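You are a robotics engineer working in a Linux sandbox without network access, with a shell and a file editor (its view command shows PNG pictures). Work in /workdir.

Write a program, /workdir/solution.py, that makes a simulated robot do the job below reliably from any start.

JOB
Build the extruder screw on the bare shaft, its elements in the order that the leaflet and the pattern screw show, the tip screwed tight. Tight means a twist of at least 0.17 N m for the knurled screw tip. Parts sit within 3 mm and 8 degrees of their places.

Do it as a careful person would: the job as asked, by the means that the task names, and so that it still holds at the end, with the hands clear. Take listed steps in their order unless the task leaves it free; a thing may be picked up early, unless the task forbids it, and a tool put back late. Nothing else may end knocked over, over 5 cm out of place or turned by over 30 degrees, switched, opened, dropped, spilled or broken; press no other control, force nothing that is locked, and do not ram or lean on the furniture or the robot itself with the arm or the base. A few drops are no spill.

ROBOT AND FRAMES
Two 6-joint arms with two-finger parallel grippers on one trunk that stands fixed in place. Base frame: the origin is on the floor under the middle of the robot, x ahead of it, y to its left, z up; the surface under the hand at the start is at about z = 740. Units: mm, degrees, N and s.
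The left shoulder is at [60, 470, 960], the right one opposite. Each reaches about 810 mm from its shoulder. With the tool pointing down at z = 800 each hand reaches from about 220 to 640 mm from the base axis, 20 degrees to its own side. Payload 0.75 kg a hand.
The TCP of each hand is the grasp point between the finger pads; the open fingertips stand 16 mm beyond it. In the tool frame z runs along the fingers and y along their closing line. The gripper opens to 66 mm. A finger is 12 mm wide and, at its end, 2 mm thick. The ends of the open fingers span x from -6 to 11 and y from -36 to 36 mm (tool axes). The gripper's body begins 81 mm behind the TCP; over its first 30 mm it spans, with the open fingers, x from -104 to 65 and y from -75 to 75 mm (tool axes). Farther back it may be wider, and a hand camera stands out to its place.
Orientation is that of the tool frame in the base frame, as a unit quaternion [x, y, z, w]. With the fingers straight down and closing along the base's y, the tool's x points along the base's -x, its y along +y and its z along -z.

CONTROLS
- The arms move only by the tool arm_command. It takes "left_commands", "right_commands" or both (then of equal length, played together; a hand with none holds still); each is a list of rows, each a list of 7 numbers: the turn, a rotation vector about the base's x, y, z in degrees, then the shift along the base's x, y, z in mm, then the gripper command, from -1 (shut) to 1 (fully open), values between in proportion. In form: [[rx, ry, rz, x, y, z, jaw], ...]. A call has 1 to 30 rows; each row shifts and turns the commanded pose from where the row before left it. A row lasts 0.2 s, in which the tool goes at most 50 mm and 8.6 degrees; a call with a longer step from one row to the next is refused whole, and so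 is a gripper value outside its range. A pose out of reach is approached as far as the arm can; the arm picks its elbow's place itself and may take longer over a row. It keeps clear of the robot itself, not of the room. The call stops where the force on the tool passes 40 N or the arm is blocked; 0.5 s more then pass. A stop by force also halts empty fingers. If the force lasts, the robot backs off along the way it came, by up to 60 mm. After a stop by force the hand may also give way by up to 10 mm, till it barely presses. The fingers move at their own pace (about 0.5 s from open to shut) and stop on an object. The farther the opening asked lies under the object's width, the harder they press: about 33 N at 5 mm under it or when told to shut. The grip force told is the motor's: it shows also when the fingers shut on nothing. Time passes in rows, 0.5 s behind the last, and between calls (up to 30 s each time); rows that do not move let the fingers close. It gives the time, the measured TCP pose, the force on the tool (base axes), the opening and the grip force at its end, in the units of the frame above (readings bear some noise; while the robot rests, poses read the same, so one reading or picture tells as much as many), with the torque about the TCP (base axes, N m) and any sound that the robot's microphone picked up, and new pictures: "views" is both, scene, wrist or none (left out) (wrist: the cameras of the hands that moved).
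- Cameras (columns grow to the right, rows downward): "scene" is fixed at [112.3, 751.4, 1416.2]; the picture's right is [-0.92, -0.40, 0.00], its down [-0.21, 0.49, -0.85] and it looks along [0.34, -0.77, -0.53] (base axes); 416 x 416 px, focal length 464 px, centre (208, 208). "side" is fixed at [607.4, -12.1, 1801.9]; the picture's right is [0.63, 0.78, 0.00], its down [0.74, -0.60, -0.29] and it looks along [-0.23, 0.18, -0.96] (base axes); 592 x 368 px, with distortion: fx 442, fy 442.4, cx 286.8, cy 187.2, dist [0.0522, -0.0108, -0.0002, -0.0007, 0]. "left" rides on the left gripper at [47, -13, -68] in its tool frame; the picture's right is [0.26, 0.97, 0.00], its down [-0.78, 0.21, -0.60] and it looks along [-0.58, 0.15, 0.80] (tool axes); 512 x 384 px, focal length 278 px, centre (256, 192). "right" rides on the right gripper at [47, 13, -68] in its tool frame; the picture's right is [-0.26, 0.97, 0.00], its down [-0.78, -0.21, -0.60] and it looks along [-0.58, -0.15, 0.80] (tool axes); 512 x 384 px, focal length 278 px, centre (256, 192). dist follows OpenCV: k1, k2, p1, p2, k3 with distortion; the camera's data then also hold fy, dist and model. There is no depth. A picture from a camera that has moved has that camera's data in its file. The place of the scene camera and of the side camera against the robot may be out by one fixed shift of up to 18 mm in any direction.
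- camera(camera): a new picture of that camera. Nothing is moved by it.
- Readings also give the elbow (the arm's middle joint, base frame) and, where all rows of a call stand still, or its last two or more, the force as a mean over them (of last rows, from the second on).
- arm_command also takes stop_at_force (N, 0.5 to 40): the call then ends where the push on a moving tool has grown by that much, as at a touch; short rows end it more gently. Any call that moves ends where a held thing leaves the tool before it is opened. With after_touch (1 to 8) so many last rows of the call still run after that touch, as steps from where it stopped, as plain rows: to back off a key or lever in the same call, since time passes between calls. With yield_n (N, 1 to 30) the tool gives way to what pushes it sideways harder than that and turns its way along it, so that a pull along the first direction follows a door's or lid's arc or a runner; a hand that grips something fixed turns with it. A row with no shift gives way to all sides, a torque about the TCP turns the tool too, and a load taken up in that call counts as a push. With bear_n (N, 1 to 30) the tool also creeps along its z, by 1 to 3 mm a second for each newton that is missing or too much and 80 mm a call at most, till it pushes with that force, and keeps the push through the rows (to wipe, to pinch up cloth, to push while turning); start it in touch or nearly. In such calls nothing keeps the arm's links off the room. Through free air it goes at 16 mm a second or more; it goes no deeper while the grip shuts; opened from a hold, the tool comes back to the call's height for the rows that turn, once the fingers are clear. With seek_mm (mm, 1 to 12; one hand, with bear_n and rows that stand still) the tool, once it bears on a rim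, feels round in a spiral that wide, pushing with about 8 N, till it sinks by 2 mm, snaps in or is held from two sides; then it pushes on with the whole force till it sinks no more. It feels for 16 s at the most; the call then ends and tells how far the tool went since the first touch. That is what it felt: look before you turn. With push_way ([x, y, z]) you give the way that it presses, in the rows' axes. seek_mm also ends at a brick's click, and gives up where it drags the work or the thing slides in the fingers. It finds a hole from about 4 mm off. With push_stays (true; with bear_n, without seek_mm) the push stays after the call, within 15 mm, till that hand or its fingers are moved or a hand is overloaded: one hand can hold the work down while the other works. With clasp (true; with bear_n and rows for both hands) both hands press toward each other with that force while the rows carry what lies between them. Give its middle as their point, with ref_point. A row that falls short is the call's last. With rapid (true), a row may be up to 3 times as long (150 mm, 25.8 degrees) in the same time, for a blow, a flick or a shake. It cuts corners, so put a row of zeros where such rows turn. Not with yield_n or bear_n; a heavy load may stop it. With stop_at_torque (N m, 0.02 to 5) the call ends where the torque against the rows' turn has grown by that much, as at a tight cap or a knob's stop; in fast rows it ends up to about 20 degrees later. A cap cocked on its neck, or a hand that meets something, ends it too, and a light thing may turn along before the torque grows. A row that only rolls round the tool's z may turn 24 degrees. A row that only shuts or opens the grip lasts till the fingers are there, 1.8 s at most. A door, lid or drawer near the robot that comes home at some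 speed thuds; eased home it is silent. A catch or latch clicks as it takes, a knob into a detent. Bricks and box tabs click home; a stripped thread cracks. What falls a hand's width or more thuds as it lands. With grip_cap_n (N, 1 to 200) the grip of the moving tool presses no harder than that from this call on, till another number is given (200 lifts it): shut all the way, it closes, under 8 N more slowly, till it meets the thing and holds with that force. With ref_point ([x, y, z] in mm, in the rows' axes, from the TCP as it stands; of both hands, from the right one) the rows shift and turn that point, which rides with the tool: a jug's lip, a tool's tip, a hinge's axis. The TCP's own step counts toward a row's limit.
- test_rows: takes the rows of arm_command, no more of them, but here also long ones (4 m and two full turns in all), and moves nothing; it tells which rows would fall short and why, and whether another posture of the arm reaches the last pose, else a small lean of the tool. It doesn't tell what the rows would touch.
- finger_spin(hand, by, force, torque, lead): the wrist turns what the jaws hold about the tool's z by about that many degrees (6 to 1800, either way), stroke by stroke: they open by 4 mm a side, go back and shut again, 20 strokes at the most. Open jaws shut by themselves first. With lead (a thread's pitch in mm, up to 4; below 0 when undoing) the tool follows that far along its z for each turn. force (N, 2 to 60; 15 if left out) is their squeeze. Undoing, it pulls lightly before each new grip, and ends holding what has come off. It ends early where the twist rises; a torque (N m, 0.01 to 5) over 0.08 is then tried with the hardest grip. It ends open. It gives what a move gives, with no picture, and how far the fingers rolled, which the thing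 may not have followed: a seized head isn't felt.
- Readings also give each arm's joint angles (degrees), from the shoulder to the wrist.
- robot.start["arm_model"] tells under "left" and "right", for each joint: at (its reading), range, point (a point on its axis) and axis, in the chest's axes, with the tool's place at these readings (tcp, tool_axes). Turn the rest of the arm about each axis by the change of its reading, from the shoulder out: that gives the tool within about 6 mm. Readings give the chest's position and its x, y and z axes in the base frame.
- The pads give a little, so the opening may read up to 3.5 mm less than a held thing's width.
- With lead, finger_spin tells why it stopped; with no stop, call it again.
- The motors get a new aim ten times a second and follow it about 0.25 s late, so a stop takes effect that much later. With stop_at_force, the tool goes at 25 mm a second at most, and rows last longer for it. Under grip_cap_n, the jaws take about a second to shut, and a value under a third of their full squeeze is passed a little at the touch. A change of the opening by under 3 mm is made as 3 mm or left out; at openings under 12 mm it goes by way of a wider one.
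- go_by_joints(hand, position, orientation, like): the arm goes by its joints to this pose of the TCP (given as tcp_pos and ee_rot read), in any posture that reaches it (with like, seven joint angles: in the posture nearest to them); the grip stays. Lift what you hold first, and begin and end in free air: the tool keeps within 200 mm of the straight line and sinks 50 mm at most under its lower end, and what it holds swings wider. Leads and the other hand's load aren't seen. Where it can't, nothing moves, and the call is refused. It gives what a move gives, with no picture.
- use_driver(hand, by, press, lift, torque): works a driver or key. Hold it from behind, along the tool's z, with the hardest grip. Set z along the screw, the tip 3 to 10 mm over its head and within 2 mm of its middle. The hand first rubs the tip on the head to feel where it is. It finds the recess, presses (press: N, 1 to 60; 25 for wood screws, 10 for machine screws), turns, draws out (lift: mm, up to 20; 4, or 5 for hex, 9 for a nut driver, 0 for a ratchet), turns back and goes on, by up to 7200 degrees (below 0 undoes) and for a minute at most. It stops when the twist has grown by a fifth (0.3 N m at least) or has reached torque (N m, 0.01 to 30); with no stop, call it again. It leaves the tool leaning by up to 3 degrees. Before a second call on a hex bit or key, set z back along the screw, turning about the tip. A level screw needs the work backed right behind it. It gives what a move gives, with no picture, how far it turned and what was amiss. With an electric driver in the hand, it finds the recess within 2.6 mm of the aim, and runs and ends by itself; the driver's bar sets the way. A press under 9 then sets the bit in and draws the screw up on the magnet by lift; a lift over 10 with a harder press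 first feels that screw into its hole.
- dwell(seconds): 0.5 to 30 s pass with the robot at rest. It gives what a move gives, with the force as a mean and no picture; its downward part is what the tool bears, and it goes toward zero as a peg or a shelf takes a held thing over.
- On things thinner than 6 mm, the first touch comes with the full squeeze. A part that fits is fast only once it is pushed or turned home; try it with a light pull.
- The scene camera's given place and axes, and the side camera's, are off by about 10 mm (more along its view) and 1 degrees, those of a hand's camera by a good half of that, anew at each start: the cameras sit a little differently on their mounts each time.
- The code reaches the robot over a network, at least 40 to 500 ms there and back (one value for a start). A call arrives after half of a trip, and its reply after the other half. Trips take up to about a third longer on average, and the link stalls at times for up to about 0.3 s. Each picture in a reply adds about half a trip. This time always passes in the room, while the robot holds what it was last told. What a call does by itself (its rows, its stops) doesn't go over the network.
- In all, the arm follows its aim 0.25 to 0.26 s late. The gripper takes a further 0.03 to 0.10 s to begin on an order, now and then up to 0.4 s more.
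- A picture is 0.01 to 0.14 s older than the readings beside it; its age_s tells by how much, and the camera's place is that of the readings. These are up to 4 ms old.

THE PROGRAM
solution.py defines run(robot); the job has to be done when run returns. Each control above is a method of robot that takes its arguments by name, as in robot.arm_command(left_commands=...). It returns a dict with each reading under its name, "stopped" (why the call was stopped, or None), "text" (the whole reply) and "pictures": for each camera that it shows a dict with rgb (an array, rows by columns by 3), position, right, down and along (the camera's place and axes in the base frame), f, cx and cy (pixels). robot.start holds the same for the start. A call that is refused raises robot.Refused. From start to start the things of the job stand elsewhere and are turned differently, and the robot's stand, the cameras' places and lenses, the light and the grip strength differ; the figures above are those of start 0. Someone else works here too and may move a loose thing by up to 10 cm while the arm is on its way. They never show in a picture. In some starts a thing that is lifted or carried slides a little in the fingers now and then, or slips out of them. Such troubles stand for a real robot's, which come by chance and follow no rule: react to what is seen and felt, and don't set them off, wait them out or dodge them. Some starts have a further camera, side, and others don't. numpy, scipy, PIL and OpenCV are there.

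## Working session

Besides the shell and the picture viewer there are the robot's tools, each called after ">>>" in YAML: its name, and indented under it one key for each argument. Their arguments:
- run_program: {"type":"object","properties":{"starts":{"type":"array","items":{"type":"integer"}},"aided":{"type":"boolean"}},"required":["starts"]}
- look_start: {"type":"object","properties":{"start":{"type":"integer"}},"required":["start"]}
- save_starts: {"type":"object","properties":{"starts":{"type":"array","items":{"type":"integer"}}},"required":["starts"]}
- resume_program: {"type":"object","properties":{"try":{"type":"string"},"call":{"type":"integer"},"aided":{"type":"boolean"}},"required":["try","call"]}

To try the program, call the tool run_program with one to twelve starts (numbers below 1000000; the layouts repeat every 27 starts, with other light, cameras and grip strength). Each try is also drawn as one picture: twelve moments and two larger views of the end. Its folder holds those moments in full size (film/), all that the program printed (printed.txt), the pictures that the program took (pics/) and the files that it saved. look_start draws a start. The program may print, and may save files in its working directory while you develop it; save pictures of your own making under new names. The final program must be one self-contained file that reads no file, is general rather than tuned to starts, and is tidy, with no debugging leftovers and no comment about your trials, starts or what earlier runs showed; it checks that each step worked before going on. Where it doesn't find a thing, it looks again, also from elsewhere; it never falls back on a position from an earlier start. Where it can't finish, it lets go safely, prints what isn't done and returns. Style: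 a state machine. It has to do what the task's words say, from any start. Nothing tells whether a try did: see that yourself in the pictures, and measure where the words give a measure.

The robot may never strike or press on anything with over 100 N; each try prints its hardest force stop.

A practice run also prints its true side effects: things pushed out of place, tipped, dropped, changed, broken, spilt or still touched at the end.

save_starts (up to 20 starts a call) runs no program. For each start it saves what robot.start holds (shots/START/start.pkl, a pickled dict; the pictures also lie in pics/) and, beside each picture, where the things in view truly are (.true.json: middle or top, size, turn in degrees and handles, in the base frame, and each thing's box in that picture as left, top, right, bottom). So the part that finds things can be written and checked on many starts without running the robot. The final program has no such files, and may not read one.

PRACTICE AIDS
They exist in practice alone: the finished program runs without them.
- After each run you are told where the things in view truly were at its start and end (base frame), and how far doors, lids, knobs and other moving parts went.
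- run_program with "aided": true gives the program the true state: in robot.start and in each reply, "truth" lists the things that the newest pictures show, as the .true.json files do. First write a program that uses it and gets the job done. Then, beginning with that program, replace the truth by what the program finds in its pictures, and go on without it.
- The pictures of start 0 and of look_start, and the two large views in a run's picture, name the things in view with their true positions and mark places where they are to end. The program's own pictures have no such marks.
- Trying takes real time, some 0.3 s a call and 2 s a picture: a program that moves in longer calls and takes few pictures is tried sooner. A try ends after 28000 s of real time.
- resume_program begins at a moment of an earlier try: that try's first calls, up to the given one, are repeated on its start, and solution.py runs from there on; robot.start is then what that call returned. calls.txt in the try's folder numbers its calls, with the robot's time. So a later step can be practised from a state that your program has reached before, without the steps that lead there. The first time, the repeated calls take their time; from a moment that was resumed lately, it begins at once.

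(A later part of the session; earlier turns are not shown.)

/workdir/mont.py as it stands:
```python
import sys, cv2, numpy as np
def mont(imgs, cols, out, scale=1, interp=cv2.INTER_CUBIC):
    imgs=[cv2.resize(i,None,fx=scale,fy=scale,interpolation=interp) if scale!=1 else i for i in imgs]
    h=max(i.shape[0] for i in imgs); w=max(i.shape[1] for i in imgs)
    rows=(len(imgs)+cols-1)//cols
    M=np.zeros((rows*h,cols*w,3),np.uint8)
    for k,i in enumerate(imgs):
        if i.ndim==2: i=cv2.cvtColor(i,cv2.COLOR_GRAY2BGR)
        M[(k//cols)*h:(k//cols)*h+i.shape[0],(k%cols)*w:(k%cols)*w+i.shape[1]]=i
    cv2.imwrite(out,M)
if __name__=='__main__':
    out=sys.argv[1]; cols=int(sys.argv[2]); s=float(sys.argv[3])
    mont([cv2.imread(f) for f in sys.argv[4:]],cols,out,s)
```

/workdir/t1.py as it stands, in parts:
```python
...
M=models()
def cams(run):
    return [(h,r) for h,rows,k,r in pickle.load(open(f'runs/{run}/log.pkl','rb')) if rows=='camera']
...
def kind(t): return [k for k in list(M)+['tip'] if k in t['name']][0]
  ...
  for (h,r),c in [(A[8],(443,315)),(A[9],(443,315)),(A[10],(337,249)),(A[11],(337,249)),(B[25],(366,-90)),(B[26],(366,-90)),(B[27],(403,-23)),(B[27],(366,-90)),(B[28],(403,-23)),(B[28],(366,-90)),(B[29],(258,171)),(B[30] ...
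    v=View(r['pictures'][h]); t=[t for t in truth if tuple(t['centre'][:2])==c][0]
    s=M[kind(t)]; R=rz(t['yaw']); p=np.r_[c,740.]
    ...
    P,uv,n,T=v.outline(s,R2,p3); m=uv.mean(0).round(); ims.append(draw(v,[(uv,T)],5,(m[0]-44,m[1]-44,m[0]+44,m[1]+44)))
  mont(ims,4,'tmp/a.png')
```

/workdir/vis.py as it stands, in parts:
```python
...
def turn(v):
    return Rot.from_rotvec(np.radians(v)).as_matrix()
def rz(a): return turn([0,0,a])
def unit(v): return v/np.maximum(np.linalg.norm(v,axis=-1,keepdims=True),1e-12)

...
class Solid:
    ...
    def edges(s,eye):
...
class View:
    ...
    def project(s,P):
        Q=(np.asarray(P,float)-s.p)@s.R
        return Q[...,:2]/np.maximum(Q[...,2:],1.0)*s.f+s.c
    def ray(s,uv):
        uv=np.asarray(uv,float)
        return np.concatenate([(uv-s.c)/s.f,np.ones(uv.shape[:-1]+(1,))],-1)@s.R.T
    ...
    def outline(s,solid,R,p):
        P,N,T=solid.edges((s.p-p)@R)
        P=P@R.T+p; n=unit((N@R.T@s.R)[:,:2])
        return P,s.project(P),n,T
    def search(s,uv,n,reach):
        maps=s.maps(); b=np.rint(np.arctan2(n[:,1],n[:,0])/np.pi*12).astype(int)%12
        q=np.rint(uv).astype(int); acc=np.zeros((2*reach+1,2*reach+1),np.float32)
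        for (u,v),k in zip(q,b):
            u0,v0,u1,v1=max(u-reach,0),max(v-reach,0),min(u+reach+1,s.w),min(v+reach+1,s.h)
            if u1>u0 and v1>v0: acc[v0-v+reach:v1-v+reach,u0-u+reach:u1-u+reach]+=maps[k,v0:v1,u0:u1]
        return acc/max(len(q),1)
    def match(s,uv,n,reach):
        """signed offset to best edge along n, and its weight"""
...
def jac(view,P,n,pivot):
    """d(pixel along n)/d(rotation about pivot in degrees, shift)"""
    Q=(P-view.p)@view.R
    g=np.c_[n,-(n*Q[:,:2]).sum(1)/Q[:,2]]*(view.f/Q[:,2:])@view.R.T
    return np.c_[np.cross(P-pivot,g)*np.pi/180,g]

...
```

```bash
cd /workdir; sed -i 's/^LOG=\[\]/LOG=[]\n_F=open("out.txt","w")\ndef print(*a):\n    _F.write(" ".join(str(x) for x in a)+"\\n"); _F.flush()/' lib0.py; cat lib0.py ex3.py > solution.py
```

```text
(no output)
```

>>> run_program:
  starts: [1,2,3]
  aided: true

```text
start 1: the program ran to its end; ended at 101 s after 108 calls; force stops 0; side effects: none; picture: runs/006_start1/film.png
truly, at the start (base frame, mm): feed element middle [485.0, 310.0, 752.0], turned -177.0 degrees; feed element middle [477.0, 111.0, 752.0], turned -139.0 degrees; metering element middle [287.0, 409.0, 748.0], turned -19.0 degrees; kneading block middle [506.0, 186.0, 750.0], turned -56.0 degrees; kneading block middle [292.0, 183.0, 750.0], turned 76.0 degrees; reverse element middle [211.0, 248.0, 746.0], turned 42.0 degrees; feed element middle [348.0, -155.0, 752.0], turned -170.0 degrees; metering element middle [258.0, 326.0, 748.0], turned -22.0 degrees; toothed mixer middle [361.0, 48.0, 747.0], turned -29.0 degrees; metering element middle [345.0, 316.0, 748.0], turned -115.0 degrees; metering element middle [543.0, 415.0, 748.0], turned 175.0 degrees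; knurled screw tip middle [289.0, -99.0, 752.0], turned 80.0 degrees
truly, at the end (base frame, mm): feed element middle [485.0, 310.0, 752.0], turned -177.0 degrees; feed element middle [477.0, 111.0, 752.0], turned -139.0 degrees; metering element middle [287.0, 409.0, 748.0], turned -19.0 degrees; kneading block middle [506.0, 186.0, 750.0], turned -56.0 degrees; kneading block middle [292.0, 183.0, 750.0], turned 76.0 degrees; reverse element middle [211.0, 248.0, 746.0], turned 42.0 degrees; feed element middle [348.0, -155.0, 752.0], turned -170.0 degrees; metering element middle [258.0, 326.0, 748.0], turned -22.0 degrees; toothed mixer middle [361.0, 48.0, 747.0], turned -29.0 degrees; metering element middle [345.0, 316.0, 748.0], turned -115.0 degrees; metering element middle [543.0, 415.0, 748.0], turned 175.0 degrees; knurled screw tip middle [289.0, -99.0, 752.0], turned 80.0 degrees

start 2: the program ran to its end; ended at 115 s after 112 calls; force stops 0; side effects: none; picture: runs/006_start2/film.png
truly, at the start (base frame, mm): feed element middle [428.0, -79.0, 752.0], turned -94.0 degrees; feed element middle [572.0, 26.0, 752.0], turned 159.0 degrees; metering element middle [521.0, -111.0, 748.0], turned 70.0 degrees; kneading block middle [392.0, -167.0, 750.0], turned 179.0 degrees; kneading block middle [448.0, -157.0, 750.0], turned 46.0 degrees; reverse element middle [507.0, 130.0, 746.0], turned -151.0 degrees; feed element middle [395.0, -224.0, 752.0], turned 23.0 degrees; metering element middle [486.0, 211.0, 748.0], turned 109.0 degrees; toothed mixer middle [483.0, -57.0, 747.0], turned -96.0 degrees; metering element middle [301.0, 107.0, 748.0], turned 168.0 degrees; metering element middle [374.0, 47.0,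 748.0], turned -134.0 degrees; knurled screw tip middle [610.0, 175.0, 752.0], turned -65.0 degrees
truly, at the end (base frame, mm): feed element middle [428.0, -79.0, 752.0], turned -94.0 degrees; feed element middle [572.0, 26.0, 752.0], turned 159.0 degrees; metering element middle [521.0, -111.0, 748.0], turned 70.0 degrees; kneading block middle [392.0, -167.0, 750.0], turned 179.0 degrees; kneading block middle [448.0, -157.0, 750.0], turned 46.0 degrees; reverse element middle [507.0, 130.0, 746.0], turned -151.0 degrees; feed element middle [395.0, -224.0, 752.0], turned 23.0 degrees; metering element middle [486.0, 211.0, 748.0], turned 109.0 degrees; toothed mixer middle [483.0, -57.0, 747.0], turned -96.0 degrees; metering element middle [301.0, 107.0, 748.0], turned 168.0 degrees; metering element middle [374.0, 47.0, 748.0], turned -134.0 degrees; knurled screw tip middle [610.0, 175.0, 752.0], turned -65.0 degrees

start 3: the program ran to its end; ended at 113 s after 112 calls; force stops 0; side effects: none; picture: runs/006_start3/film.png
truly, at the start (base frame, mm): feed element middle [451.0, 380.0, 752.0], turned 131.0 degrees; feed element middle [415.0, -135.0, 752.0], turned -124.0 degrees; metering element middle [312.0, -4.0, 748.0], turned -63.0 degrees; kneading block middle [555.0, 121.0, 750.0], turned -153.0 degrees; kneading block middle [291.0, 132.0, 750.0], turned -179.0 degrees; reverse element middle [417.0, 150.0, 746.0], turned -179.0 degrees; feed element middle [293.0, -88.0, 752.0], turned 81.0 degrees; metering element middle [338.0, 201.0, 748.0], turned 60.0 degrees; toothed mixer middle [505.0, 79.0, 747.0], turned -99.0 degrees; metering element middle [392.0, -55.0, 748.0], turned -60.0 degrees; metering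 element middle [422.0, 303.0, 748.0], turned 25.0 degrees; knurled screw tip middle [402.0, -204.0, 752.0], turned 24.0 degrees
truly, at the end (base frame, mm): feed element middle [451.0, 380.0, 752.0], turned 131.0 degrees; feed element middle [415.0, -135.0, 752.0], turned -124.0 degrees; metering element middle [312.0, -4.0, 748.0], turned -63.0 degrees; kneading block middle [555.0, 121.0, 750.0], turned -153.0 degrees; kneading block middle [291.0, 132.0, 750.0], turned -179.0 degrees; reverse element middle [417.0, 150.0, 746.0], turned -179.0 degrees; feed element middle [293.0, -88.0, 752.0], turned 81.0 degrees; metering element middle [338.0, 201.0, 748.0], turned 60.0 degrees; toothed mixer middle [505.0, 79.0, 747.0], turned -99.0 degrees; metering element middle [392.0, -55.0, 748.0], turned -60.0 degrees; metering element middle [422.0, 303.0, 748.0], turned 25.0 degrees; knurled screw tip middle [402.0, -204.0, 752.0], turned 24.0 degrees
```

```bash
cd /workdir; python3 - <<'E'
from t1 import *
C=cams('006_start2')
ims=[]
L=[c for c in C if c[0]=='left'][:4]; Rr=[c for c in C if c[0]=='right'][:4]
for h,r in [L[0],L[2],Rr[1],Rr[3]]:
    im=r['pictures'][h]['rgb'][...,::-1].astype(np.float32)
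    im=np.clip((im/110)**0.8*255,0,255).astype(np.uint8)
    im=cv2.resize(im,None,fx=1.7,fy=1.7,interpolation=cv2.INTER_CUBIC)
    for x in range(0,512,50): cv2.putText(im,str(x),(int(x*1.7),12),0,0.4,(0,0,255)); cv2.line(im,(int(x*1.7),0),(int(x*1.7),20),(0,0,255))
    for y in range(0,384,50): cv2.putText(im,str(y),(0,int(y*1.7)),0,0.4,(0,0,255)); cv2.line(im,(0,int(y*1.7)),(20,int(y*1.7)),(0,0,255))
    ims.append(im)
mont(ims,2,'tmp/a.png')
E
```

```text
(no output)
```

View /workdir/tmp/a.png

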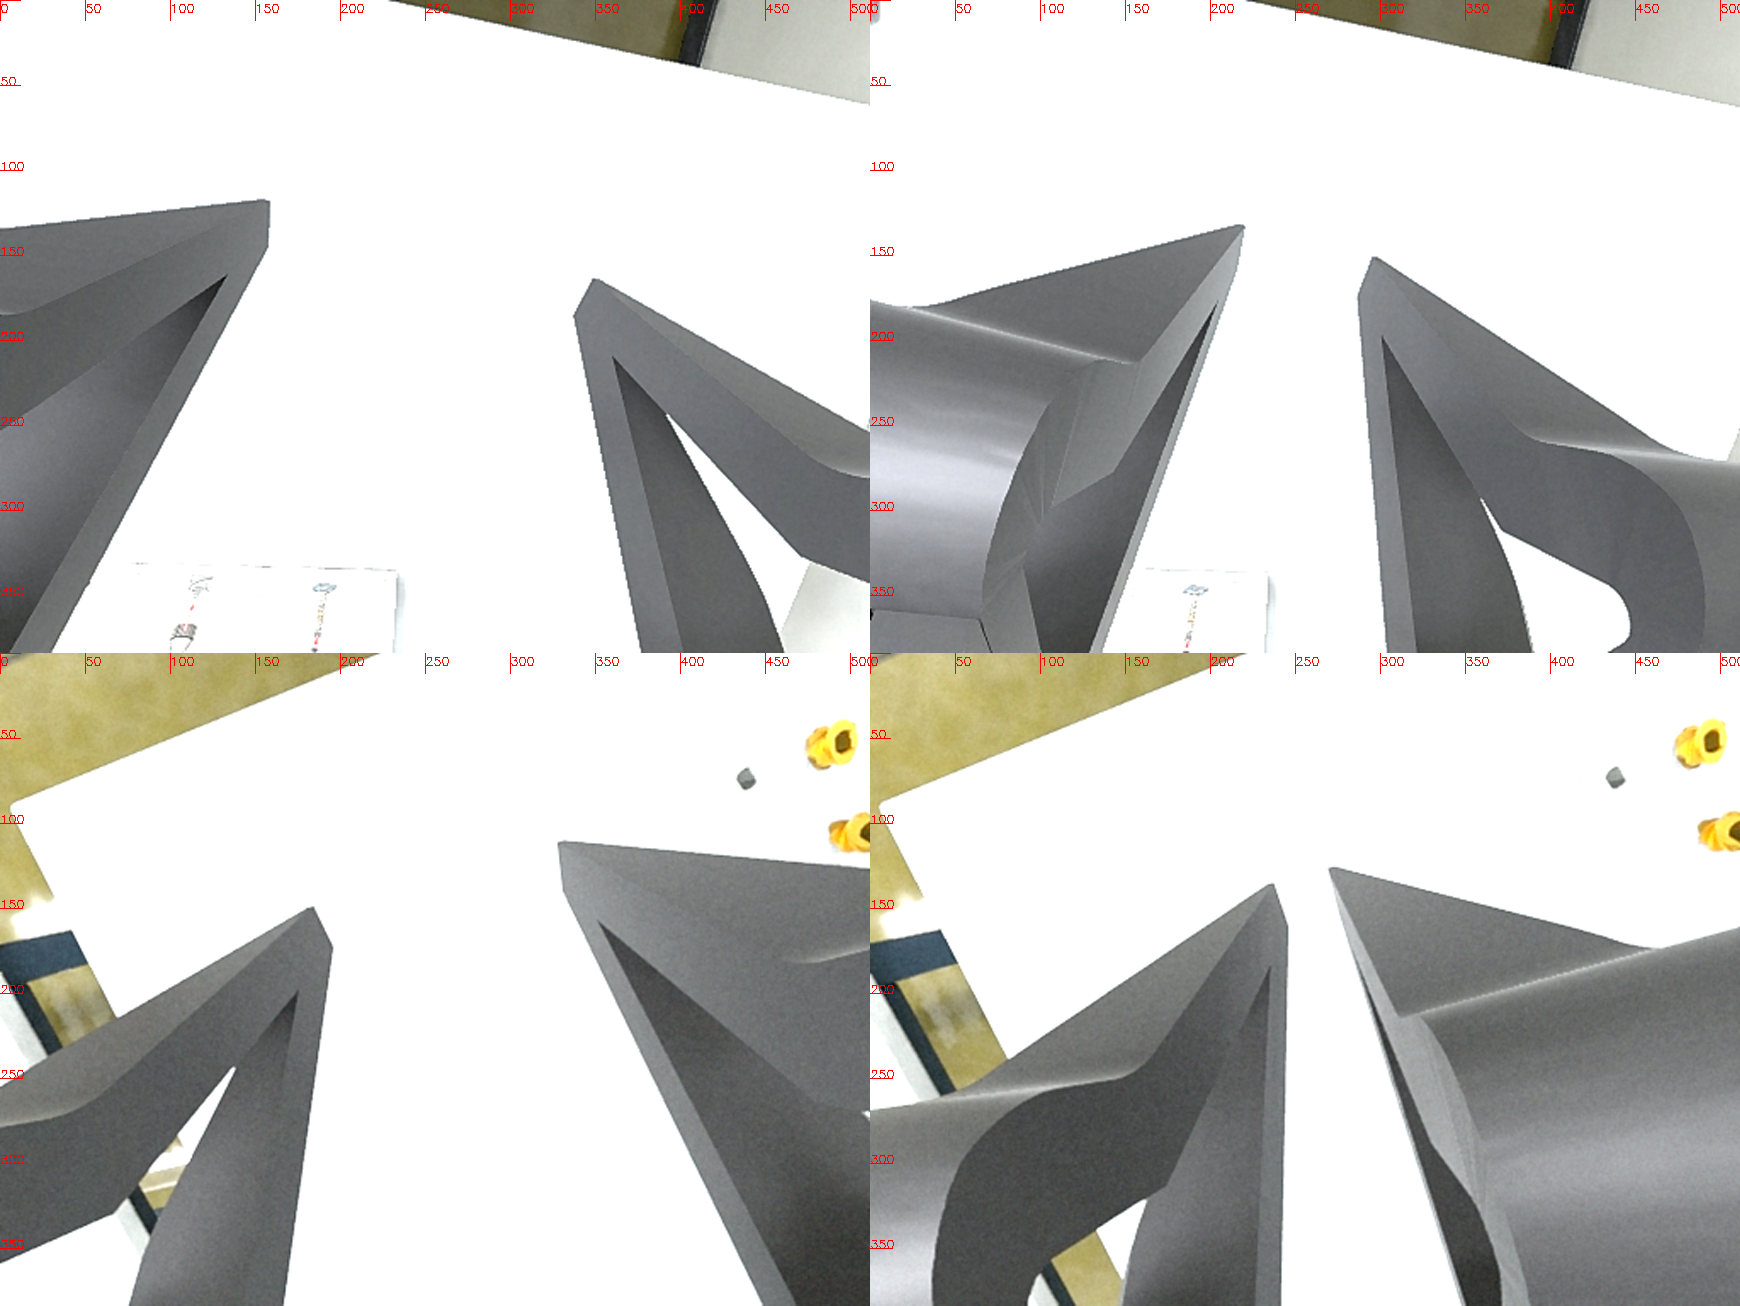

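```bash
cd /workdir; cat > t3.py <<'E'
from t1 import *
from scipy.optimize import least_squares
def nominal(h):
    s=1 if h=='left' else -1
    R=np.array([[0.256*s,0.9667,0],[-0.776,0.2055*s,-0.5965],[-0.5766,0.1527*s,0.8027]]).T
    u,_,vt=np.linalg.svd(R); return u@vt,np.array([47.2,-12.7*s,-67.9])
data=[]
for run in ['005_start0','006_start1','006_start2','006_start3']:
    L=pickle.load(open(f'runs/{run}/log.pkl','rb'))
    for h in ('left','right'):
        items=[]; last=None
        for hh,rows,k,r in L:
            if hh!=h: continue
            if rows=='camera':
                if len(items)<4: items.append((View(r['pictures'][h]),last[h+'_finger_gap']))
            else: last=r
        data.append((h,items))
for s in range(4,40):
    d=pickle.load(open(f'shots/{s}/start.pkl','rb'))
    for h in ('left','right'): data.append((h,[(View(d['pictures'][h]),66.0)]))
print([g for v,g in data[0][1]])
v=data[4][1][0][0]; v.R,v.p=nominal('left')
def tri(a,b,ga=33,gb=13):
    r1,r2=unit(v.ray(a)),unit(v.ray(b)); p1=v.p-[0,ga,0]; p2=v.p-[0,gb,0]
    t=np.linalg.lstsq(np.c_[r1,-r2],p2-p1,rcond=None)[0]; return (p1+r1*t[0]+p2+r2*t[1])/2
A=tri((350,164),(297,151)); B=tri((337,186),(287,174)); print(A,B)
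def line(a,b,c,d):
    n1=np.cross(v.ray(a),v.ray(b)); n2=np.cross(v.ray(c),v.ray(d)); t=unit(np.cross(n1,n2)); return t*-np.sign(t[2])
d1=line((350,164),(511,254),(297,151),(470,265)); d2=line((337,186),(376,383),(287,174),(304,383)); print(d1,d2)
# params: ridge 2 pts, end 2 pts, inner 2 pts
G=np.array([[A+[0,.8,0]+d1*2,A+[0,.8,0]+d1*32],[A*.85+B*.15,A*.15+B*.85],[B+d2*2,B+d2*50]])
NS=[14,6,18]
def pts(G,gap):
    P=[];T=[]
    for s in (1,-1):
        for (a,b),n in zip(G,NS):
            t=np.linspace(0,1,n)[:,None]; P.append((a+(b-a)*t+[0,gap/2,0])*[1,s,1]); T.append(np.tile(unit(b-a)*[1,s,1],(n,1)))
    return np.concatenate(P),np.concatenate(T)
X=np.zeros((len(data),6))
def setcam(i,x):
    R,p=nominal(data[i][0])
    for v,g in data[i][1]: v.R=turn(x[:3])@R; v.p=p+x[3:]
def normals(v,P,T): return unit((np.cross(T,P-v.p)@v.R)[:,:2])
for i,(h,items) in enumerate(data):
    setcam(i,X[i]); v,g=items[0]; P,T=pts(G,g); uv=v.project(P); n=normals(v,P,T); N=len(P)//2; tgt=[]
    for sl in (slice(0,N),slice(N,None)):
        acc=v.search(uv[sl],n[sl],40); acc=cv2.GaussianBlur(acc,(0,0),1.); j,k=np.unravel_index(acc.argmax(),acc.shape); tgt.append(uv[sl][NS[0]:NS[0]+6]+[k-40,j-40])
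    Pe=np.r_[P[:N][NS[0]:NS[0]+6],P[N:][NS[0]:NS[0]+6]]; tg=np.concatenate(tgt)
    def f(x): setcam(i,x); return np.r_[(v.project(Pe)-tg).ravel()/4,x[:3]/.5,x[3:]/3]
    X[i]=least_squares(f,X[i]).x
for it,reach in enumerate([12,8,6,4,3,3,2,2,2]):
    obs=[]
    for i,(h,items) in enumerate(data):
        setcam(i,X[i]); o=[]
        for v,g in items:
            P,T=pts(G,g); uv=v.project(P); n=normals(v,P,T); off,w,free=v.match(uv,n,reach)
            w=w*free*(w>0.3)
            if g<20: w[len(P)//2*(h=='left'):][:len(P)//2][NS[0]:]=0
            o.append((uv+n*off[:,None],n,w))
        obs.append(o)
    def res(G,i,x):
        setcam(i,x); return np.concatenate([((v.project(pts(G,g)[0])-q)*n).sum(1) for (v,g),(q,n,w) in zip(data[i][1],obs[i])])
    for inner in range(3):
        n=18+6*len(data); H=np.zeros((n,n)); b=np.zeros(n); rms=[]
        for i in range(len(data)):
            r=res(G,i,X[i]); w=np.concatenate([o[2] for o in obs[i]]); w=w/(1+(r/(0.25*reach))**2)**2/0.3**2
            J=np.array([(res(G+1e-3*e.reshape(G.shape),i,X[i])-r)/1e-3 for e in np.eye(18)]+[(res(G,i,X[i]+1e-3*e)-r)/1e-3 for e in np.eye(6)]).T
            ix=np.r_[0:18,18+6*i:24+6*i]; H[np.ix_(ix,ix)]+=J.T@(J*w[:,None]); b[ix]-=J.T@(w*r)
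            pr=1/np.array([.5]*3+[3]*3)**2; H[ix[18:],ix[18:]]+=pr; b[ix[18:]]-=pr*X[i]
            rms.append(np.median(np.abs(r[w>0])))
        for k in range(3):
            t=unit(G[k,1]-G[k,0])
            for j in range(2): H[6*k+3*j:6*k+3*j+3,6*k+3*j:6*k+3*j+3]+=1e4*np.outer(t,t)+np.eye(3)
        d=np.linalg.solve(H,b); G=G+d[:18].reshape(G.shape); X=X+d[18:].reshape(-1,6)
    print(it,np.round(np.percentile(rms,[10,50,90,100]),2))
np.set_printoptions(precision=2,suppress=True,linewidth=150)
print(G); print(X[:8]); print(X.mean(0),X.std(0)); print(np.linalg.norm(X[:,3:],axis=1).round(1)); print(np.linalg.norm(X[:,:3],axis=1).round(1))
pickle.dump((G,X),open('fingers.pkl','wb'))
E
python3 t3.py
```

```text
[66.0, 46.0, 26.0, 10.0]
[ 6.37912545 -0.09595095 17.3795406 ] [-3.87826358 -0.22783855 17.90513815]
[ 0.22314717  0.3209962  -0.92041664] [-0.3335221   0.09180794 -0.93826132]
0 [0.09 0.12 0.21 0.36]
1 [0.09 0.12 0.18 0.26]
2 [0.08 0.11 0.16 0.2 ]
3 [0.07 0.09 0.14 0.17]
4 [0.06 0.09 0.14 0.19]
5 [0.07 0.09 0.12 0.17]
6 [0.06 0.09 0.12 0.18]
7 [0.06 0.09 0.11 0.16]
8 [0.06 0.09 0.12 0.17]
[[[  8.45   1.42  15.93]
  [ 13.99  13.19 -11.19]]

 [[  4.78  -0.02  14.63]
  [ -2.43  -0.03  14.34]]

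 [[ -0.84  -0.06  14.7 ]
  [-17.22   4.49 -30.19]]]
[[ 0.04  0.31 -0.49 -4.05  6.1   5.37]
 [ 0.05  0.53 -0.32  4.72  0.   -6.88]
 [ 0.14  0.51 -0.68  6.81  1.54 -6.56]
 [-0.31 -0.13 -0.06 -1.68  0.56  2.94]
 [ 0.    0.25  0.24  2.17  0.99 -3.12]
 [-0.13 -0.24  0.65 -3.27 -2.26  2.  ]
 [-0.25 -0.05 -0.25  5.01 -1.44 -5.63]
 [-0.1  -0.53  0.34 -4.04 -5.37 -2.67]]
[ 0.04  0.    0.02  0.   -0.49 -0.  ] [0.39 0.34 0.75 4.38 3.38 5.96]
[ 9.1  8.3  9.6  3.4  3.9  4.5  7.7  7.2  1.9  7.1 11.8 10.5  4.4 13.5  4.   5.2  2.5  3.4  7.4  4.3  9.2  3.   6.4  1.3  7.1 12.5  4.2  1.6 11.
  8.   2.6  0.6  2.  11.3  5.9 11.9  3.8  6.   5.2  7.5  4.7 15.7  4.8  8.7  5.4  4.2  4.1  7.6  9.2  9.7  3.4  4.5  5.  12.2 14.2  6.6  7.6  7.2
 10.2  7.2  7.   8.4 13.2  8.2  5.5  4.1  5.8  8.6 13.3  5.1  8.   8.1  4.8 11.8  6.1 13.4 15.1 15.3  7.6 11.5]
[0.6 0.6 0.9 0.3 0.3 0.7 0.4 0.6 0.7 0.4 0.5 0.8 0.4 0.2 0.4 0.6 0.6 0.4 0.7 0.9 0.5 0.3 0.7 0.4 0.6 0.3 0.6 0.4 0.6 0.6 2.3 0.7 0.5 0.6 0.6 1.2 0.2
 0.9 0.7 0.7 0.5 1.9 0.8 0.9 0.1 0.6 2.1 0.8 0.5 1.9 1.1 1.6 0.7 1.  0.7 0.7 0.2 0.5 0.5 0.8 0.3 1.3 0.3 0.8 0.5 0.8 0.6 0.9 0.6 0.3 0.4 0.4 0.3 4.1
 0.3 1.  0.4 0.7 0.4 1. ]
```

```bash
cd /workdir; sed -i 's/^G=np.array(\[\[A+.*$/G=np.array([[[8.9,2.4,13.7],[14,13.2,-11.2]],[[7.0,0,14.6],[0.6,0,14.45]],[[-1.6,0.15,12.6],[-17.2,4.5,-30.2]]])/' t3.py; python3 t3.py | tail -27 | head -19
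cat > kin.py <<'E'
from vis import *
class Chain:
    def __init__(s,m,chest):
        k=[0,1,3,4,5,6]
        s.at=np.array(m['at'])[k]; s.pt=np.array(m['point'])[k]+chest; s.ax=unit(np.array(m['axis'])[k]); s.range=np.array(m['range'])[k]
        s.tcp=np.array(m['tcp'])+chest; u,_,vt=np.linalg.svd(np.array(m['tool_axes']).T); s.axes=u@vt
    def fk(s,q,full=False):
        R=np.eye(3); t=np.zeros(3); A=[];P=[]
        for a,p,d in zip(s.ax,s.pt,np.asarray(q)-s.at):
            A.append(R@a); P.append(R@p+t)
            Q=turn(a*d); t=t+R@(p-Q@p); R=R@Q
        Rt,pt=R@s.axes,R@s.tcp+t
        if not full: return Rt,pt
        A=np.array(A);P=np.array(P)
        return Rt,pt,A,P
    def ik(s,R,p,q):
        q=np.array(q,float)
        for i in range(30):
            Rt,pt,A,P=s.fk(q,True)
            e=np.r_[rotvec(R@Rt.T),p-pt]
            if np.abs(e).max()<1e-3: break
            J=np.r_[A.T,np.cross(A,pt-P).T*np.pi/180]
            d=np.linalg.solve(J.T@J+1e-6*np.eye(6),J.T@e); q+=d*min(1,20/np.abs(d).max())
        return q
def rotvec(R): return np.degrees(Rot.from_matrix(R).as_rotvec())
def nominal(h):
    s=1 if h=='left' else -1
    R=np.array([[0.256*s,0.9667,0],[-0.776,0.2055*s,-0.5965],[-0.5766,0.1527*s,0.8027]]).T
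    u,_,vt=np.linalg.svd(R); return u@vt,np.array([47.2,-12.7*s,-67.9])
E
cat > t4.py <<'E'
from t1 import *
from kin import *
np.set_printoptions(precision=2,suppress=True,linewidth=170)
G,X=pickle.load(open('fingers.pkl','rb'))
def fingermask(v,Rc,pc,gap):
    R,p=v.R,v.p; v.R,v.p=Rc,pc; m=np.zeros((v.h,v.w),np.uint8)
    for s in (1,-1):
        poly=np.array([[8.7,2,14.6],[8.5,0,14.6],[-1,0,14.4],[-25,6.7,-52],[0,60,-52],[20,60,-30],[16,17,-20]])
        cv2.fillPoly(m,[np.rint(v.project((poly+[0,gap/2,0])*[1,s,1])).astype(np.int32)],1)
    v.R,v.p=R,p; v.free*=1-cv2.dilate(m,np.ones((9,9)))
def pnp(v,objs):
    objs=[o for o in objs if ((o[2]-v.p)@v.R)[2]>30 and (np.abs(v.project(o[2])-v.c)<[280,220]).all()]
    if len(objs)<3: return None
    R0=v.R.copy(); best=(-1,)
    for roll in range(-6,7,2):
        v.R=R0@rz(roll); acc=0
        for s,R,p in objs:
            P,uv,n,T=v.outline(s,R,p); a=v.search(uv,n,45); acc=acc+cv2.dilate(np.maximum(a,0)**2,np.ones((9,9)))
        acc=cv2.GaussianBlur(acc,(0,0),2)
        j,i=np.unravel_index(acc.argmax(),acc.shape)
        if acc.max()>best[0]: best=(acc.max(),roll,i-45,j-45)
    v.R=R0@rz(best[1]); tg=[];PP=[];W=[]
    for s,R,p in objs:
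        P,uv,n,T=v.outline(s,R,p); a=v.search(uv+best[2:],n,10); j,i=np.unravel_index(a.argmax(),a.shape)
        if a.max()>0.085: PP.append(P.mean(0)); tg.append(v.project(P.mean(0))+best[2:]+[i-10,j-10]); W.append((s,R,p))
    if len(PP)<4: return None
    from scipy.optimize import least_squares
    R1,p1=v.R.copy(),v.p.copy()
    def f(x): v.R=turn(x[:3])@R1; v.p=p1+x[3:]; return np.r_[(v.project(np.array(PP))-tg).ravel(),x[:3]/5,x[3:]/15]
    x=least_squares(f,np.zeros(6),loss='soft_l1').x; x=least_squares(f,x,loss='cauchy').x; f(x)
    for reach in (2.5,2,1.5,1.5):
        O=[v.outline(*o) for o in objs]; P,uv,n=[np.concatenate([o[k] for o in O]) for k in range(3)]
        off,w,free=v.match(uv,n,reach); J=-jac(v,P,n,v.p); w=w*free; x=np.zeros(6)
        for k in range(4):
            r=off-J@x; ww=w/(1+(r/(0.4*reach))**2)**2; H=J.T@(J*ww[:,None])+np.diag([.1]*3+[.01]*3); x=np.linalg.solve(H,J.T@(ww*off))
        v.R=turn(x[:3])@v.R; v.p=v.p+x[3:]
    return len(PP),H
if __name__=='__main__':
  out=[]
  for ri,run in enumerate(['005_start0','006_start1','006_start2','006_start3']):
    L=pickle.load(open(f'runs/{run}/log.pkl','rb')); st=pickle.load(open(f'shots/{ri}/start.pkl','rb'))
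    if ri==0: L=L+pickle.load(open(f'runs/004_start0/log.pkl','rb'))+pickle.load(open(f'runs/003_start0/log.pkl','rb'))
    truth=L[0][3]['truth']; objs=[(M[kind(t)],rz(t['yaw']),np.r_[t['centre'][:2],740.]) for t in truth if kind(t) in M]
    for hi,h in enumerate(('left','right')):
        ch=Chain(st['arm_model'][h],np.array([0,0,960.])); x=X[2*ri+hi]; Rc,pc=nominal(h); Rc=turn(x[:3])@Rc; pc=pc+x[3:]
        for hh,rows,k,r in L:
            if hh!=h: continue
            if rows!='camera': last=r; continue
            v=View(r['pictures'][h]); Rn,pn=nominal(h)
            R=Rot.from_quat(last[h+'_ee_rot']).as_matrix(); p=np.array(last[h+'_tcp_pos'])
            fingermask(v,Rc,pc,last[h+'_finger_gap'])
            v.R=R@Rc; v.p=p+R@pc
            z=pnp(v,objs)
            if z is None or z[0]<5: continue
            Rt=v.R@Rc.T; pt=v.p-Rt@pc; q=ch.ik(R,p,np.array(last[h+'_joint angles'])[[0,1,3,4,5,6]]); qt=ch.ik(Rt,pt,q)
            out.append(dict(ri=ri,h=h,q=q,R=R,p=p,Rc=v.R,pc=v.p,H=z[1],n=z[0],F=last[h+'_wrist_force'],T=last[h+'_torque']))
            if ri in (0,2): print(ri,h[0],z[0],q.round(),'dp',(pt-p).round(1),'dr',rotvec(Rt@R.T).round(1),'dq',(qt-q).round(1))
  pickle.dump(out,open('pnp.pkl','wb'))
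E
python3 t4.py
```

```text
5 [0.06 0.09 0.13 0.18]
6 [0.06 0.08 0.12 0.17]
7 [0.06 0.08 0.12 0.17]
8 [0.06 0.08 0.12 0.18]
[[[  9.02   2.14  13.61]
  [ 14.1   12.94 -11.29]]

 [[  7.02   0.02  14.07]
  [  0.62  -0.08  13.86]]

 [[ -1.18   0.06  12.44]
  [-16.84   4.43 -30.34]]]
[[ 0.01  0.28 -0.51 -3.84  6.07  4.84]
 [ 0.06  0.49 -0.33  4.95  0.   -7.39]
 [-0.61  0.61 -2.39  0.79 -2.09  8.21]
 [-0.31 -0.11 -0.07 -1.52  0.54  2.38]
 [-0.    0.25  0.23  2.37  0.99 -3.69]
 [-0.1  -0.24  0.66 -3.08 -2.23  1.45]
 [-0.27 -0.05 -0.26  5.21 -1.46 -6.18]
0 l 9 [ 31.   6.  84.  -0.  97. -28.] dp [ 2.7  3.5 -2.1] dr [ 4.2 -1.7 -1.2] dq [ 1.7  0.6 -0.2 -4.4  0.4  0.5]
0 l 10 [ 41.   5.  84.   2.  96. -27.] dp [ 6.1  2.9 -1.9] dr [ 3.9 -2.  -1.1] dq [ 1.3  1.2 -1.2 -4.3  1.   0.1]
0 l 9 [  32.   27.   49.    1.   96. -113.] dp [ 2.3  0.1 -2.7] dr [ 4.3 -1.5 -0. ] dq [ 1.7  1.6 -2.1 -4.6  1.7  0.5]
0 l 11 [ 61.  19.  64.  -3. 111.  19.] dp [9.5 1.1 0.8] dr [ 2.7 -2.8 -0.6] dq [ 0.5  1.6 -2.3 -3.9  1.7 -0.7]
0 l 7 [49. -2. 88. -5. 99. 12.] dp [ 8.7  3.1 -0.6] dr [ 3.3 -2.5 -0.9] dq [ 0.9  1.1 -0.8 -4.1  0.6 -0.3]
0 l 8 [ 50.   8.  74.   2. 100.  37.] dp [ 8.3  1.9 -2. ] dr [ 3.3 -2.5 -0.6] dq [ 0.9  1.5 -1.6 -4.1  1.1 -0.2]
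0 l 11 [ 34.  25.  52. -14. 110. -95.] dp [0.7 0.9 1.7] dr [ 4.1 -1.9  0.1] dq [ 1.7  0.6 -0.4 -4.6  0.8  0.5]
0 l 8 [ 51.  11.  77.   8. 102.  33.] dp [ 8.2  5.1 -3.6] dr [ 2.9 -2.5 -1.2] dq [ 0.6  0.8 -0.6 -3.9  0.5 -0.8]
0 l 11 [ 37.  15.  66.  -5. 107. -63.] dp [ 1.   3.1 -0.6] dr [ 3.8 -2.3 -0.4] dq [ 1.6  0.1  0.4 -4.4  0.2  0.6]
0 l 11 [ 63.  46.  19.   6. 118.  92.] dp [ 2.9  1.7 -8.5] dr [ 3.3 -2.6  1. ] dq [ 1.   4.7 -7.7 -4.   4.8  0.5]
0 l 5 [ 48.  32.  43.   0. 105.  48.] dp [ 4.1  0.5 -1.1] dr [ 3.3 -2.5  0. ] dq [ 1.2  1.8 -2.7 -4.3  1.8  0. ]
0 l 6 [48. 32. 54.  0. 96. 48.] dp [ 3.8  2.3 -1.1] dr [ 3.1 -2.8 -0.9] dq [ 1.1  0.6 -0.8 -4.2  0.6 -0.1]
0 l 7 [ 48.  31.  53.   1.  97. -42.] dp [ 2.6 -0.  -2.2] dr [ 3.7 -2.7 -0.6] dq [ 1.5  1.3 -1.8 -4.5  1.4  0.4]
0 l 6 [ 48.  31.  52.   1.  98. -86.] dp [ 6.1 -1.1 -2.4] dr [ 3.9 -2.2 -1. ] dq [ 1.2  2.9 -4.3 -4.3  3.  -0.3]
0 l 7 [48. 31. 54. -0. 96. 93.] dp [ 2.9  3.  -1.1] dr [ 3.2 -3.  -0.9] dq [ 1.3  0.2 -0.1 -4.4  0.3  0. ]
0 l 6 [ 49.  31.  54.  -1.  97. 138.] dp [ 2.5  2.7 -1.7] dr [ 3.4 -3.1 -0.8] dq [ 1.4  0.3  0.  -4.6  0.2  0.2]
0 l 8 [ 43.  47.  27.  16. 120.  50.] dp [ 2.2 -0.7 -6.5] dr [ 3.9 -1.9  0. ] dq [ 1.3  4.2 -7.1 -3.7  4.2  1.2]
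0 l 5 [ 50.   2. 111.  -3.  38.   6.] dp [ 2.4 -5.9 -1.5] dr [ 3.6 -2.1 -2.8] dq [ 1.5  1.7 -2.2 -4.3  1.9  0.2]
0 l 6 [ 47.  14. 112.   0.  48.   2.] dp [ 2.7 -0.9 -2. ] dr [ 3.1 -1.9 -3.8] dq [ 1.4  1.1 -1.3 -4.3  1.2  0.1]
0 l 5 [ 60.  14. 121.  -9.  42.  66.] dp [ 5.8 -1.1 -1.5] dr [ 2.2 -2.4 -4.5] dq [ 0.9  1.  -0.9 -4.3  0.6 -0.7]
0 l 5 [ 38.  21. 120.   0.  40.  38.] dp [ 3.  -0.7 -2.7] dr [ 2.7 -1.3 -4.7] dq [ 1.5  1.  -1.  -4.5  0.7  0.2]
0 r 8 [ 47.  32.  45.  -7. 101. -52.] dp [ 1.   3.6 -4.6] dr [-1.9 -4.9 -4. ] dq [ 2.2 -0.7  2.7 -5.1 -3.   5.6]
0 r 10 [ 44.   9.  79. -11.  93. -61.] dp [ 5.4  3.  -1.5] dr [-2.5 -4.9 -2.8] dq [ 2.2  0.4  0.5 -5.2 -1.5  5.5]
0 r 11 [ 56.  32.  45.   8. 114. -20.] dp [ 1.5  4.5 -7.8] dr [-2.8 -5.1 -4.3] dq [ 2.1  0.2  0.8 -5.  -1.9  5.2]
0 r 8 [ 38.  31.  44.   3. 118. -41.] dp [ 1.   3.3 -7.2] dr [-4.1 -4.5 -4.3] dq [ 2.2 -0.7  2.4 -5.  -2.7  5.4]
0 r 7 [ 40.  -5.  91.  -6. 105. -29.] dp [ 6.4 -0.3 -0.2] dr [-3.7 -5.1 -3. ] dq [ 2.5  0.2  0.2 -5.1 -1.1  5.5]
0 r 8 [ 55.  33.  46. -10. 117. -25.] dp [ 1.6  4.  -3.5] dr [-2.1 -6.2 -3.6] dq [ 2.1 -0.   1.2 -4.9 -1.9  5.5]
0 r 9 [ 45.  48.  15.  -0. 116. -83.] dp [ 0.4  4.5 -6.1] dr [-2.2 -3.5 -5.4] dq [ 1.9 -2.5  6.4 -4.6 -4.5  5.5]
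0 r 8 [ 44.   9.  81.  -3.  97. -33.] dp [ 4.6  1.5 -5. ] dr [-3.1 -5.1 -2.8] dq [ 2.3  0.2  1.  -5.1 -2.   5.5]
0 r 7 [ 39.  35.  35. -14. 115. -59.] dp [-0.1  4.3 -0.9] dr [-2.8 -5.1 -4.4] dq [ 2.3 -0.8  2.4 -4.9 -2.2  5.9]
0 r 11 [ 44.  -9.  97.  -4. 102. -45.] dp [ 8.2  0.3 -2.9] dr [-3.4 -5.1 -3. ] dq [ 2.4  0.6  0.3 -5.1 -1.4  5.5]
0 r 9 [ 64.  39.  27.  10. 112.  34.] dp [ 1.9  6.3 -6.9] dr [-1.8 -3.7 -5.3] dq [ 1.8  1.3 -1.3 -4.8 -0.6  5.1]
0 r 9 [ 61.  16.  72.  -7.  97. -16.] dp [ 4.1  4.5 -3. ] dr [-1.3 -5.7 -2.9] dq [ 2.2  0.4  0.5 -5.2 -1.6  5.3]
0 r 9 [ 62.  44.  24.  14. 114.  38.] dp [ 0.6  6.  -8. ] dr [-2.3 -4.  -5.2] dq [ 1.9  1.  -0.9 -4.9 -0.8  5.1]
0 r 11 [ 36.  23.  57. -16.  92. -95.] dp [1.2 4.5 0.4] dr [-2.3 -4.6 -3.4] dq [ 2.4 -0.2  1.4 -5.4 -1.7  5.9]
0 r 9 [ 63.  26.  55.  -3. 105.   4.] dp [ 4.4  4.6 -3.8] dr [-1.3 -5.4 -3.7] dq [ 1.8  0.7 -0.1 -5.  -1.2  4.9]
0 r 7 [ 47.   9.  80.  -6.  89. -28.] dp [ 4.9  2.8 -3.1] dr [-2.1 -4.7 -2.7] dq [ 2.2  0.3  0.7 -5.1 -1.8  5.3]
0 r 9 [ 62.  23.  57. -10. 103. -25.] dp [ 3.7  4.7 -2. ] dr [-0.7 -5.3 -3.6] dq [ 1.9  0.4  0.4 -4.9 -1.5  5.1]
2 l 9 [ 30.   6.  84.   1.  97. -17.] dp [-0.8  3.8 -0.3] dr [-0.9  3.  -4.2] dq [-1.3  1.1 -1.1  1.5  2.4 -5.5]
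2 l 11 [ 41.   5.  84.   2.  96. -22.] dp [ 0.1  5.8 -0.6] dr [-0.3  3.1 -4.3] dq [-1.6  0.9 -0.8  1.7  2.3 -5.8]
2 l 9 [ 34.  29.  46.  -4.  99. -78.] dp [ 1.2  5.7 -2.9] dr [ 0.5  3.  -4.6] dq [-1.3  2.  -3.   1.8  3.5 -5.6]
2 l 10 [ 63.  18.  65.  -6. 109.   2.] dp [ 2.4  9.8 -0.3] dr [ 0.9  3.7 -4.1] dq [-1.6 -0.1  0.5  1.4  1.7 -5.9]
2 l 7 [49. -2. 88. -5. 99. 11.] dp [-0.2  6.  -1.1] dr [ 0.5  3.2 -4.1] dq [-1.5  0.6 -0.4  1.4  2.  -5.7]
2 l 7 [ 50.   8.  74.   2. 100.  31.] dp [-1.8  6.9 -3.1] dr [ 0.4  2.1 -4.6] dq [-1.  -0.1  0.9  1.1  1.1 -5.5]
2 l 10 [ 33.  29.  44. -12. 117. -75.] dp [ 1.4  5.8 -1.3] dr [-0.7  4.4 -4.2] dq [-1.5  2.1 -3.2  1.5  3.5 -6. ]
2 l 9 [ 52.  11.  76.   7. 104.  24.] dp [ 1.   7.4 -0.1] dr [-0.4  2.8 -4.6] dq [-1.4  0.4 -0.1  1.2  2.  -5.9]
2 l 11 [ 36.  16.  64.  -3. 109. -48.] dp [0.8 5.  0.5] dr [-0.4  3.7 -4.4] dq [-1.4  1.5 -2.1  1.5  3.1 -5.7]
2 r 7 [ 48.  36.  40.  -7. 106. -24.] dp [-2.5 -4.3 -3. ] dr [ 1.2  1.4 -2.9] dq [-0.9 -1.5  3.   2.  -1.2  2.6]
2 r 11 [ 44.  12.  77. -10.  95. -42.] dp [-1.5 -2.5 -0.6] dr [ 1.   1.8 -3.2] dq [-1.1  0.2 -0.4  2.1  1.1  2. ]
2 r 9 [ 55.  25.  56.  11. 103.  16.] dp [-0.6 -3.   1.9] dr [-0.1  2.1 -2.6] dq [-0.9 -0.  -0.   1.9  0.9  2.2]
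2 r 10 [ 37.  28.  48.   7. 114. -22.] dp [-0.5 -2.7  2.2] dr [ 0.5  2.  -2.6] dq [-1.1  0.5 -0.9  2.1  1.5  2.3]
2 r 10 [ 39.  -4.  91.  -4. 105. -15.] dp [-0.2 -1.4  3.8] dr [ 0.6  2.  -3.1] dq [-1.5  0.7 -1.4  2.   2.   1.6]
2 r 10 [ 52.  36.  40.  -1. 121.   9.] dp [-0.  -2.3  1.9] dr [-0.   1.5 -2.7] dq [-0.9  0.6 -1.2  2.   1.6  2.4]
2 r 8 [ 46.  47.  17.  -2. 115. -53.] dp [ 0.2 -4.1 -0.7] dr [ 0.8  2.2 -2.2] dq [-1.1  0.8 -1.4  2.3  1.6  2.1]
2 r 10 [ 43.  10.  81.  -1.  97. -13.] dp [-0.7 -2.   0.6] dr [ 0.7  1.9 -3.1] dq [-1.2  0.3 -0.4  2.1  1.1  1.9]
2 r 10 [ 39.  42.  23. -14. 123. -47.] dp [ 1.8 -2.9  0.3] dr [ 0.9  1.7 -2.5] dq [ -1.2   6.4 -12.6   1.2   7.3   0.4]
2 r 11 [ 43.  -8.  97.  -2. 102. -29.] dp [-2.5 -0.7  3.4] dr [ 0.3  1.8 -3.1] dq [-1.1  0.3 -0.9  1.8  1.7  2.1]
2 r 8 [ 66.  32.  40.   6. 101.  68.] dp [-1.8 -1.7 -1.2] dr [-0.4  1.9 -2.5] dq [-0.4  0.1  0.2  1.4  0.6  2.7]
2 r 10 [ 60.  19.  68.  -5. 101.  14.] dp [-1.  -3.2  0.5] dr [ 0.2  1.7 -3.1] dq [-1.  -0.  -0.   1.9  0.9  2.2]
2 r 9 [63. 32. 45. 10. 98. 70.] dp [-1.1 -0.7 -0.4] dr [-0.6  2.1 -2.6] dq [-0.5  0.7 -0.9  1.5  1.3  2.8]
2 r 10 [ 37.  25.  54. -17.  96. -86.] dp [ 0.  -2.4 -1.3] dr [ 1.5  1.7 -3. ] dq [-1.   0.9 -1.6  2.   1.8  1.9]
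2 r 10 [ 62.  29.  51.  -0. 107.  41.] dp [-0.3 -3.1  0.7] dr [-0.1  1.7 -2.8] dq [-0.9  0.1 -0.1  1.8  1.   2.2]
2 r 9 [48. 12. 78. -8. 92. -5.] dp [-2.5 -3.5 -2.9] dr [ 1.1  1.4 -3. ] dq [-1.  -0.5  1.1  1.9 -0.2  2.1]
2 r 10 [ 61.  29.  47.  -8. 112.  11.] dp [-1.  -3.7 -0.5] dr [ 0.3  1.5 -2.7] dq [-0.9 -0.4  0.6  1.8  0.4  2.3]
```

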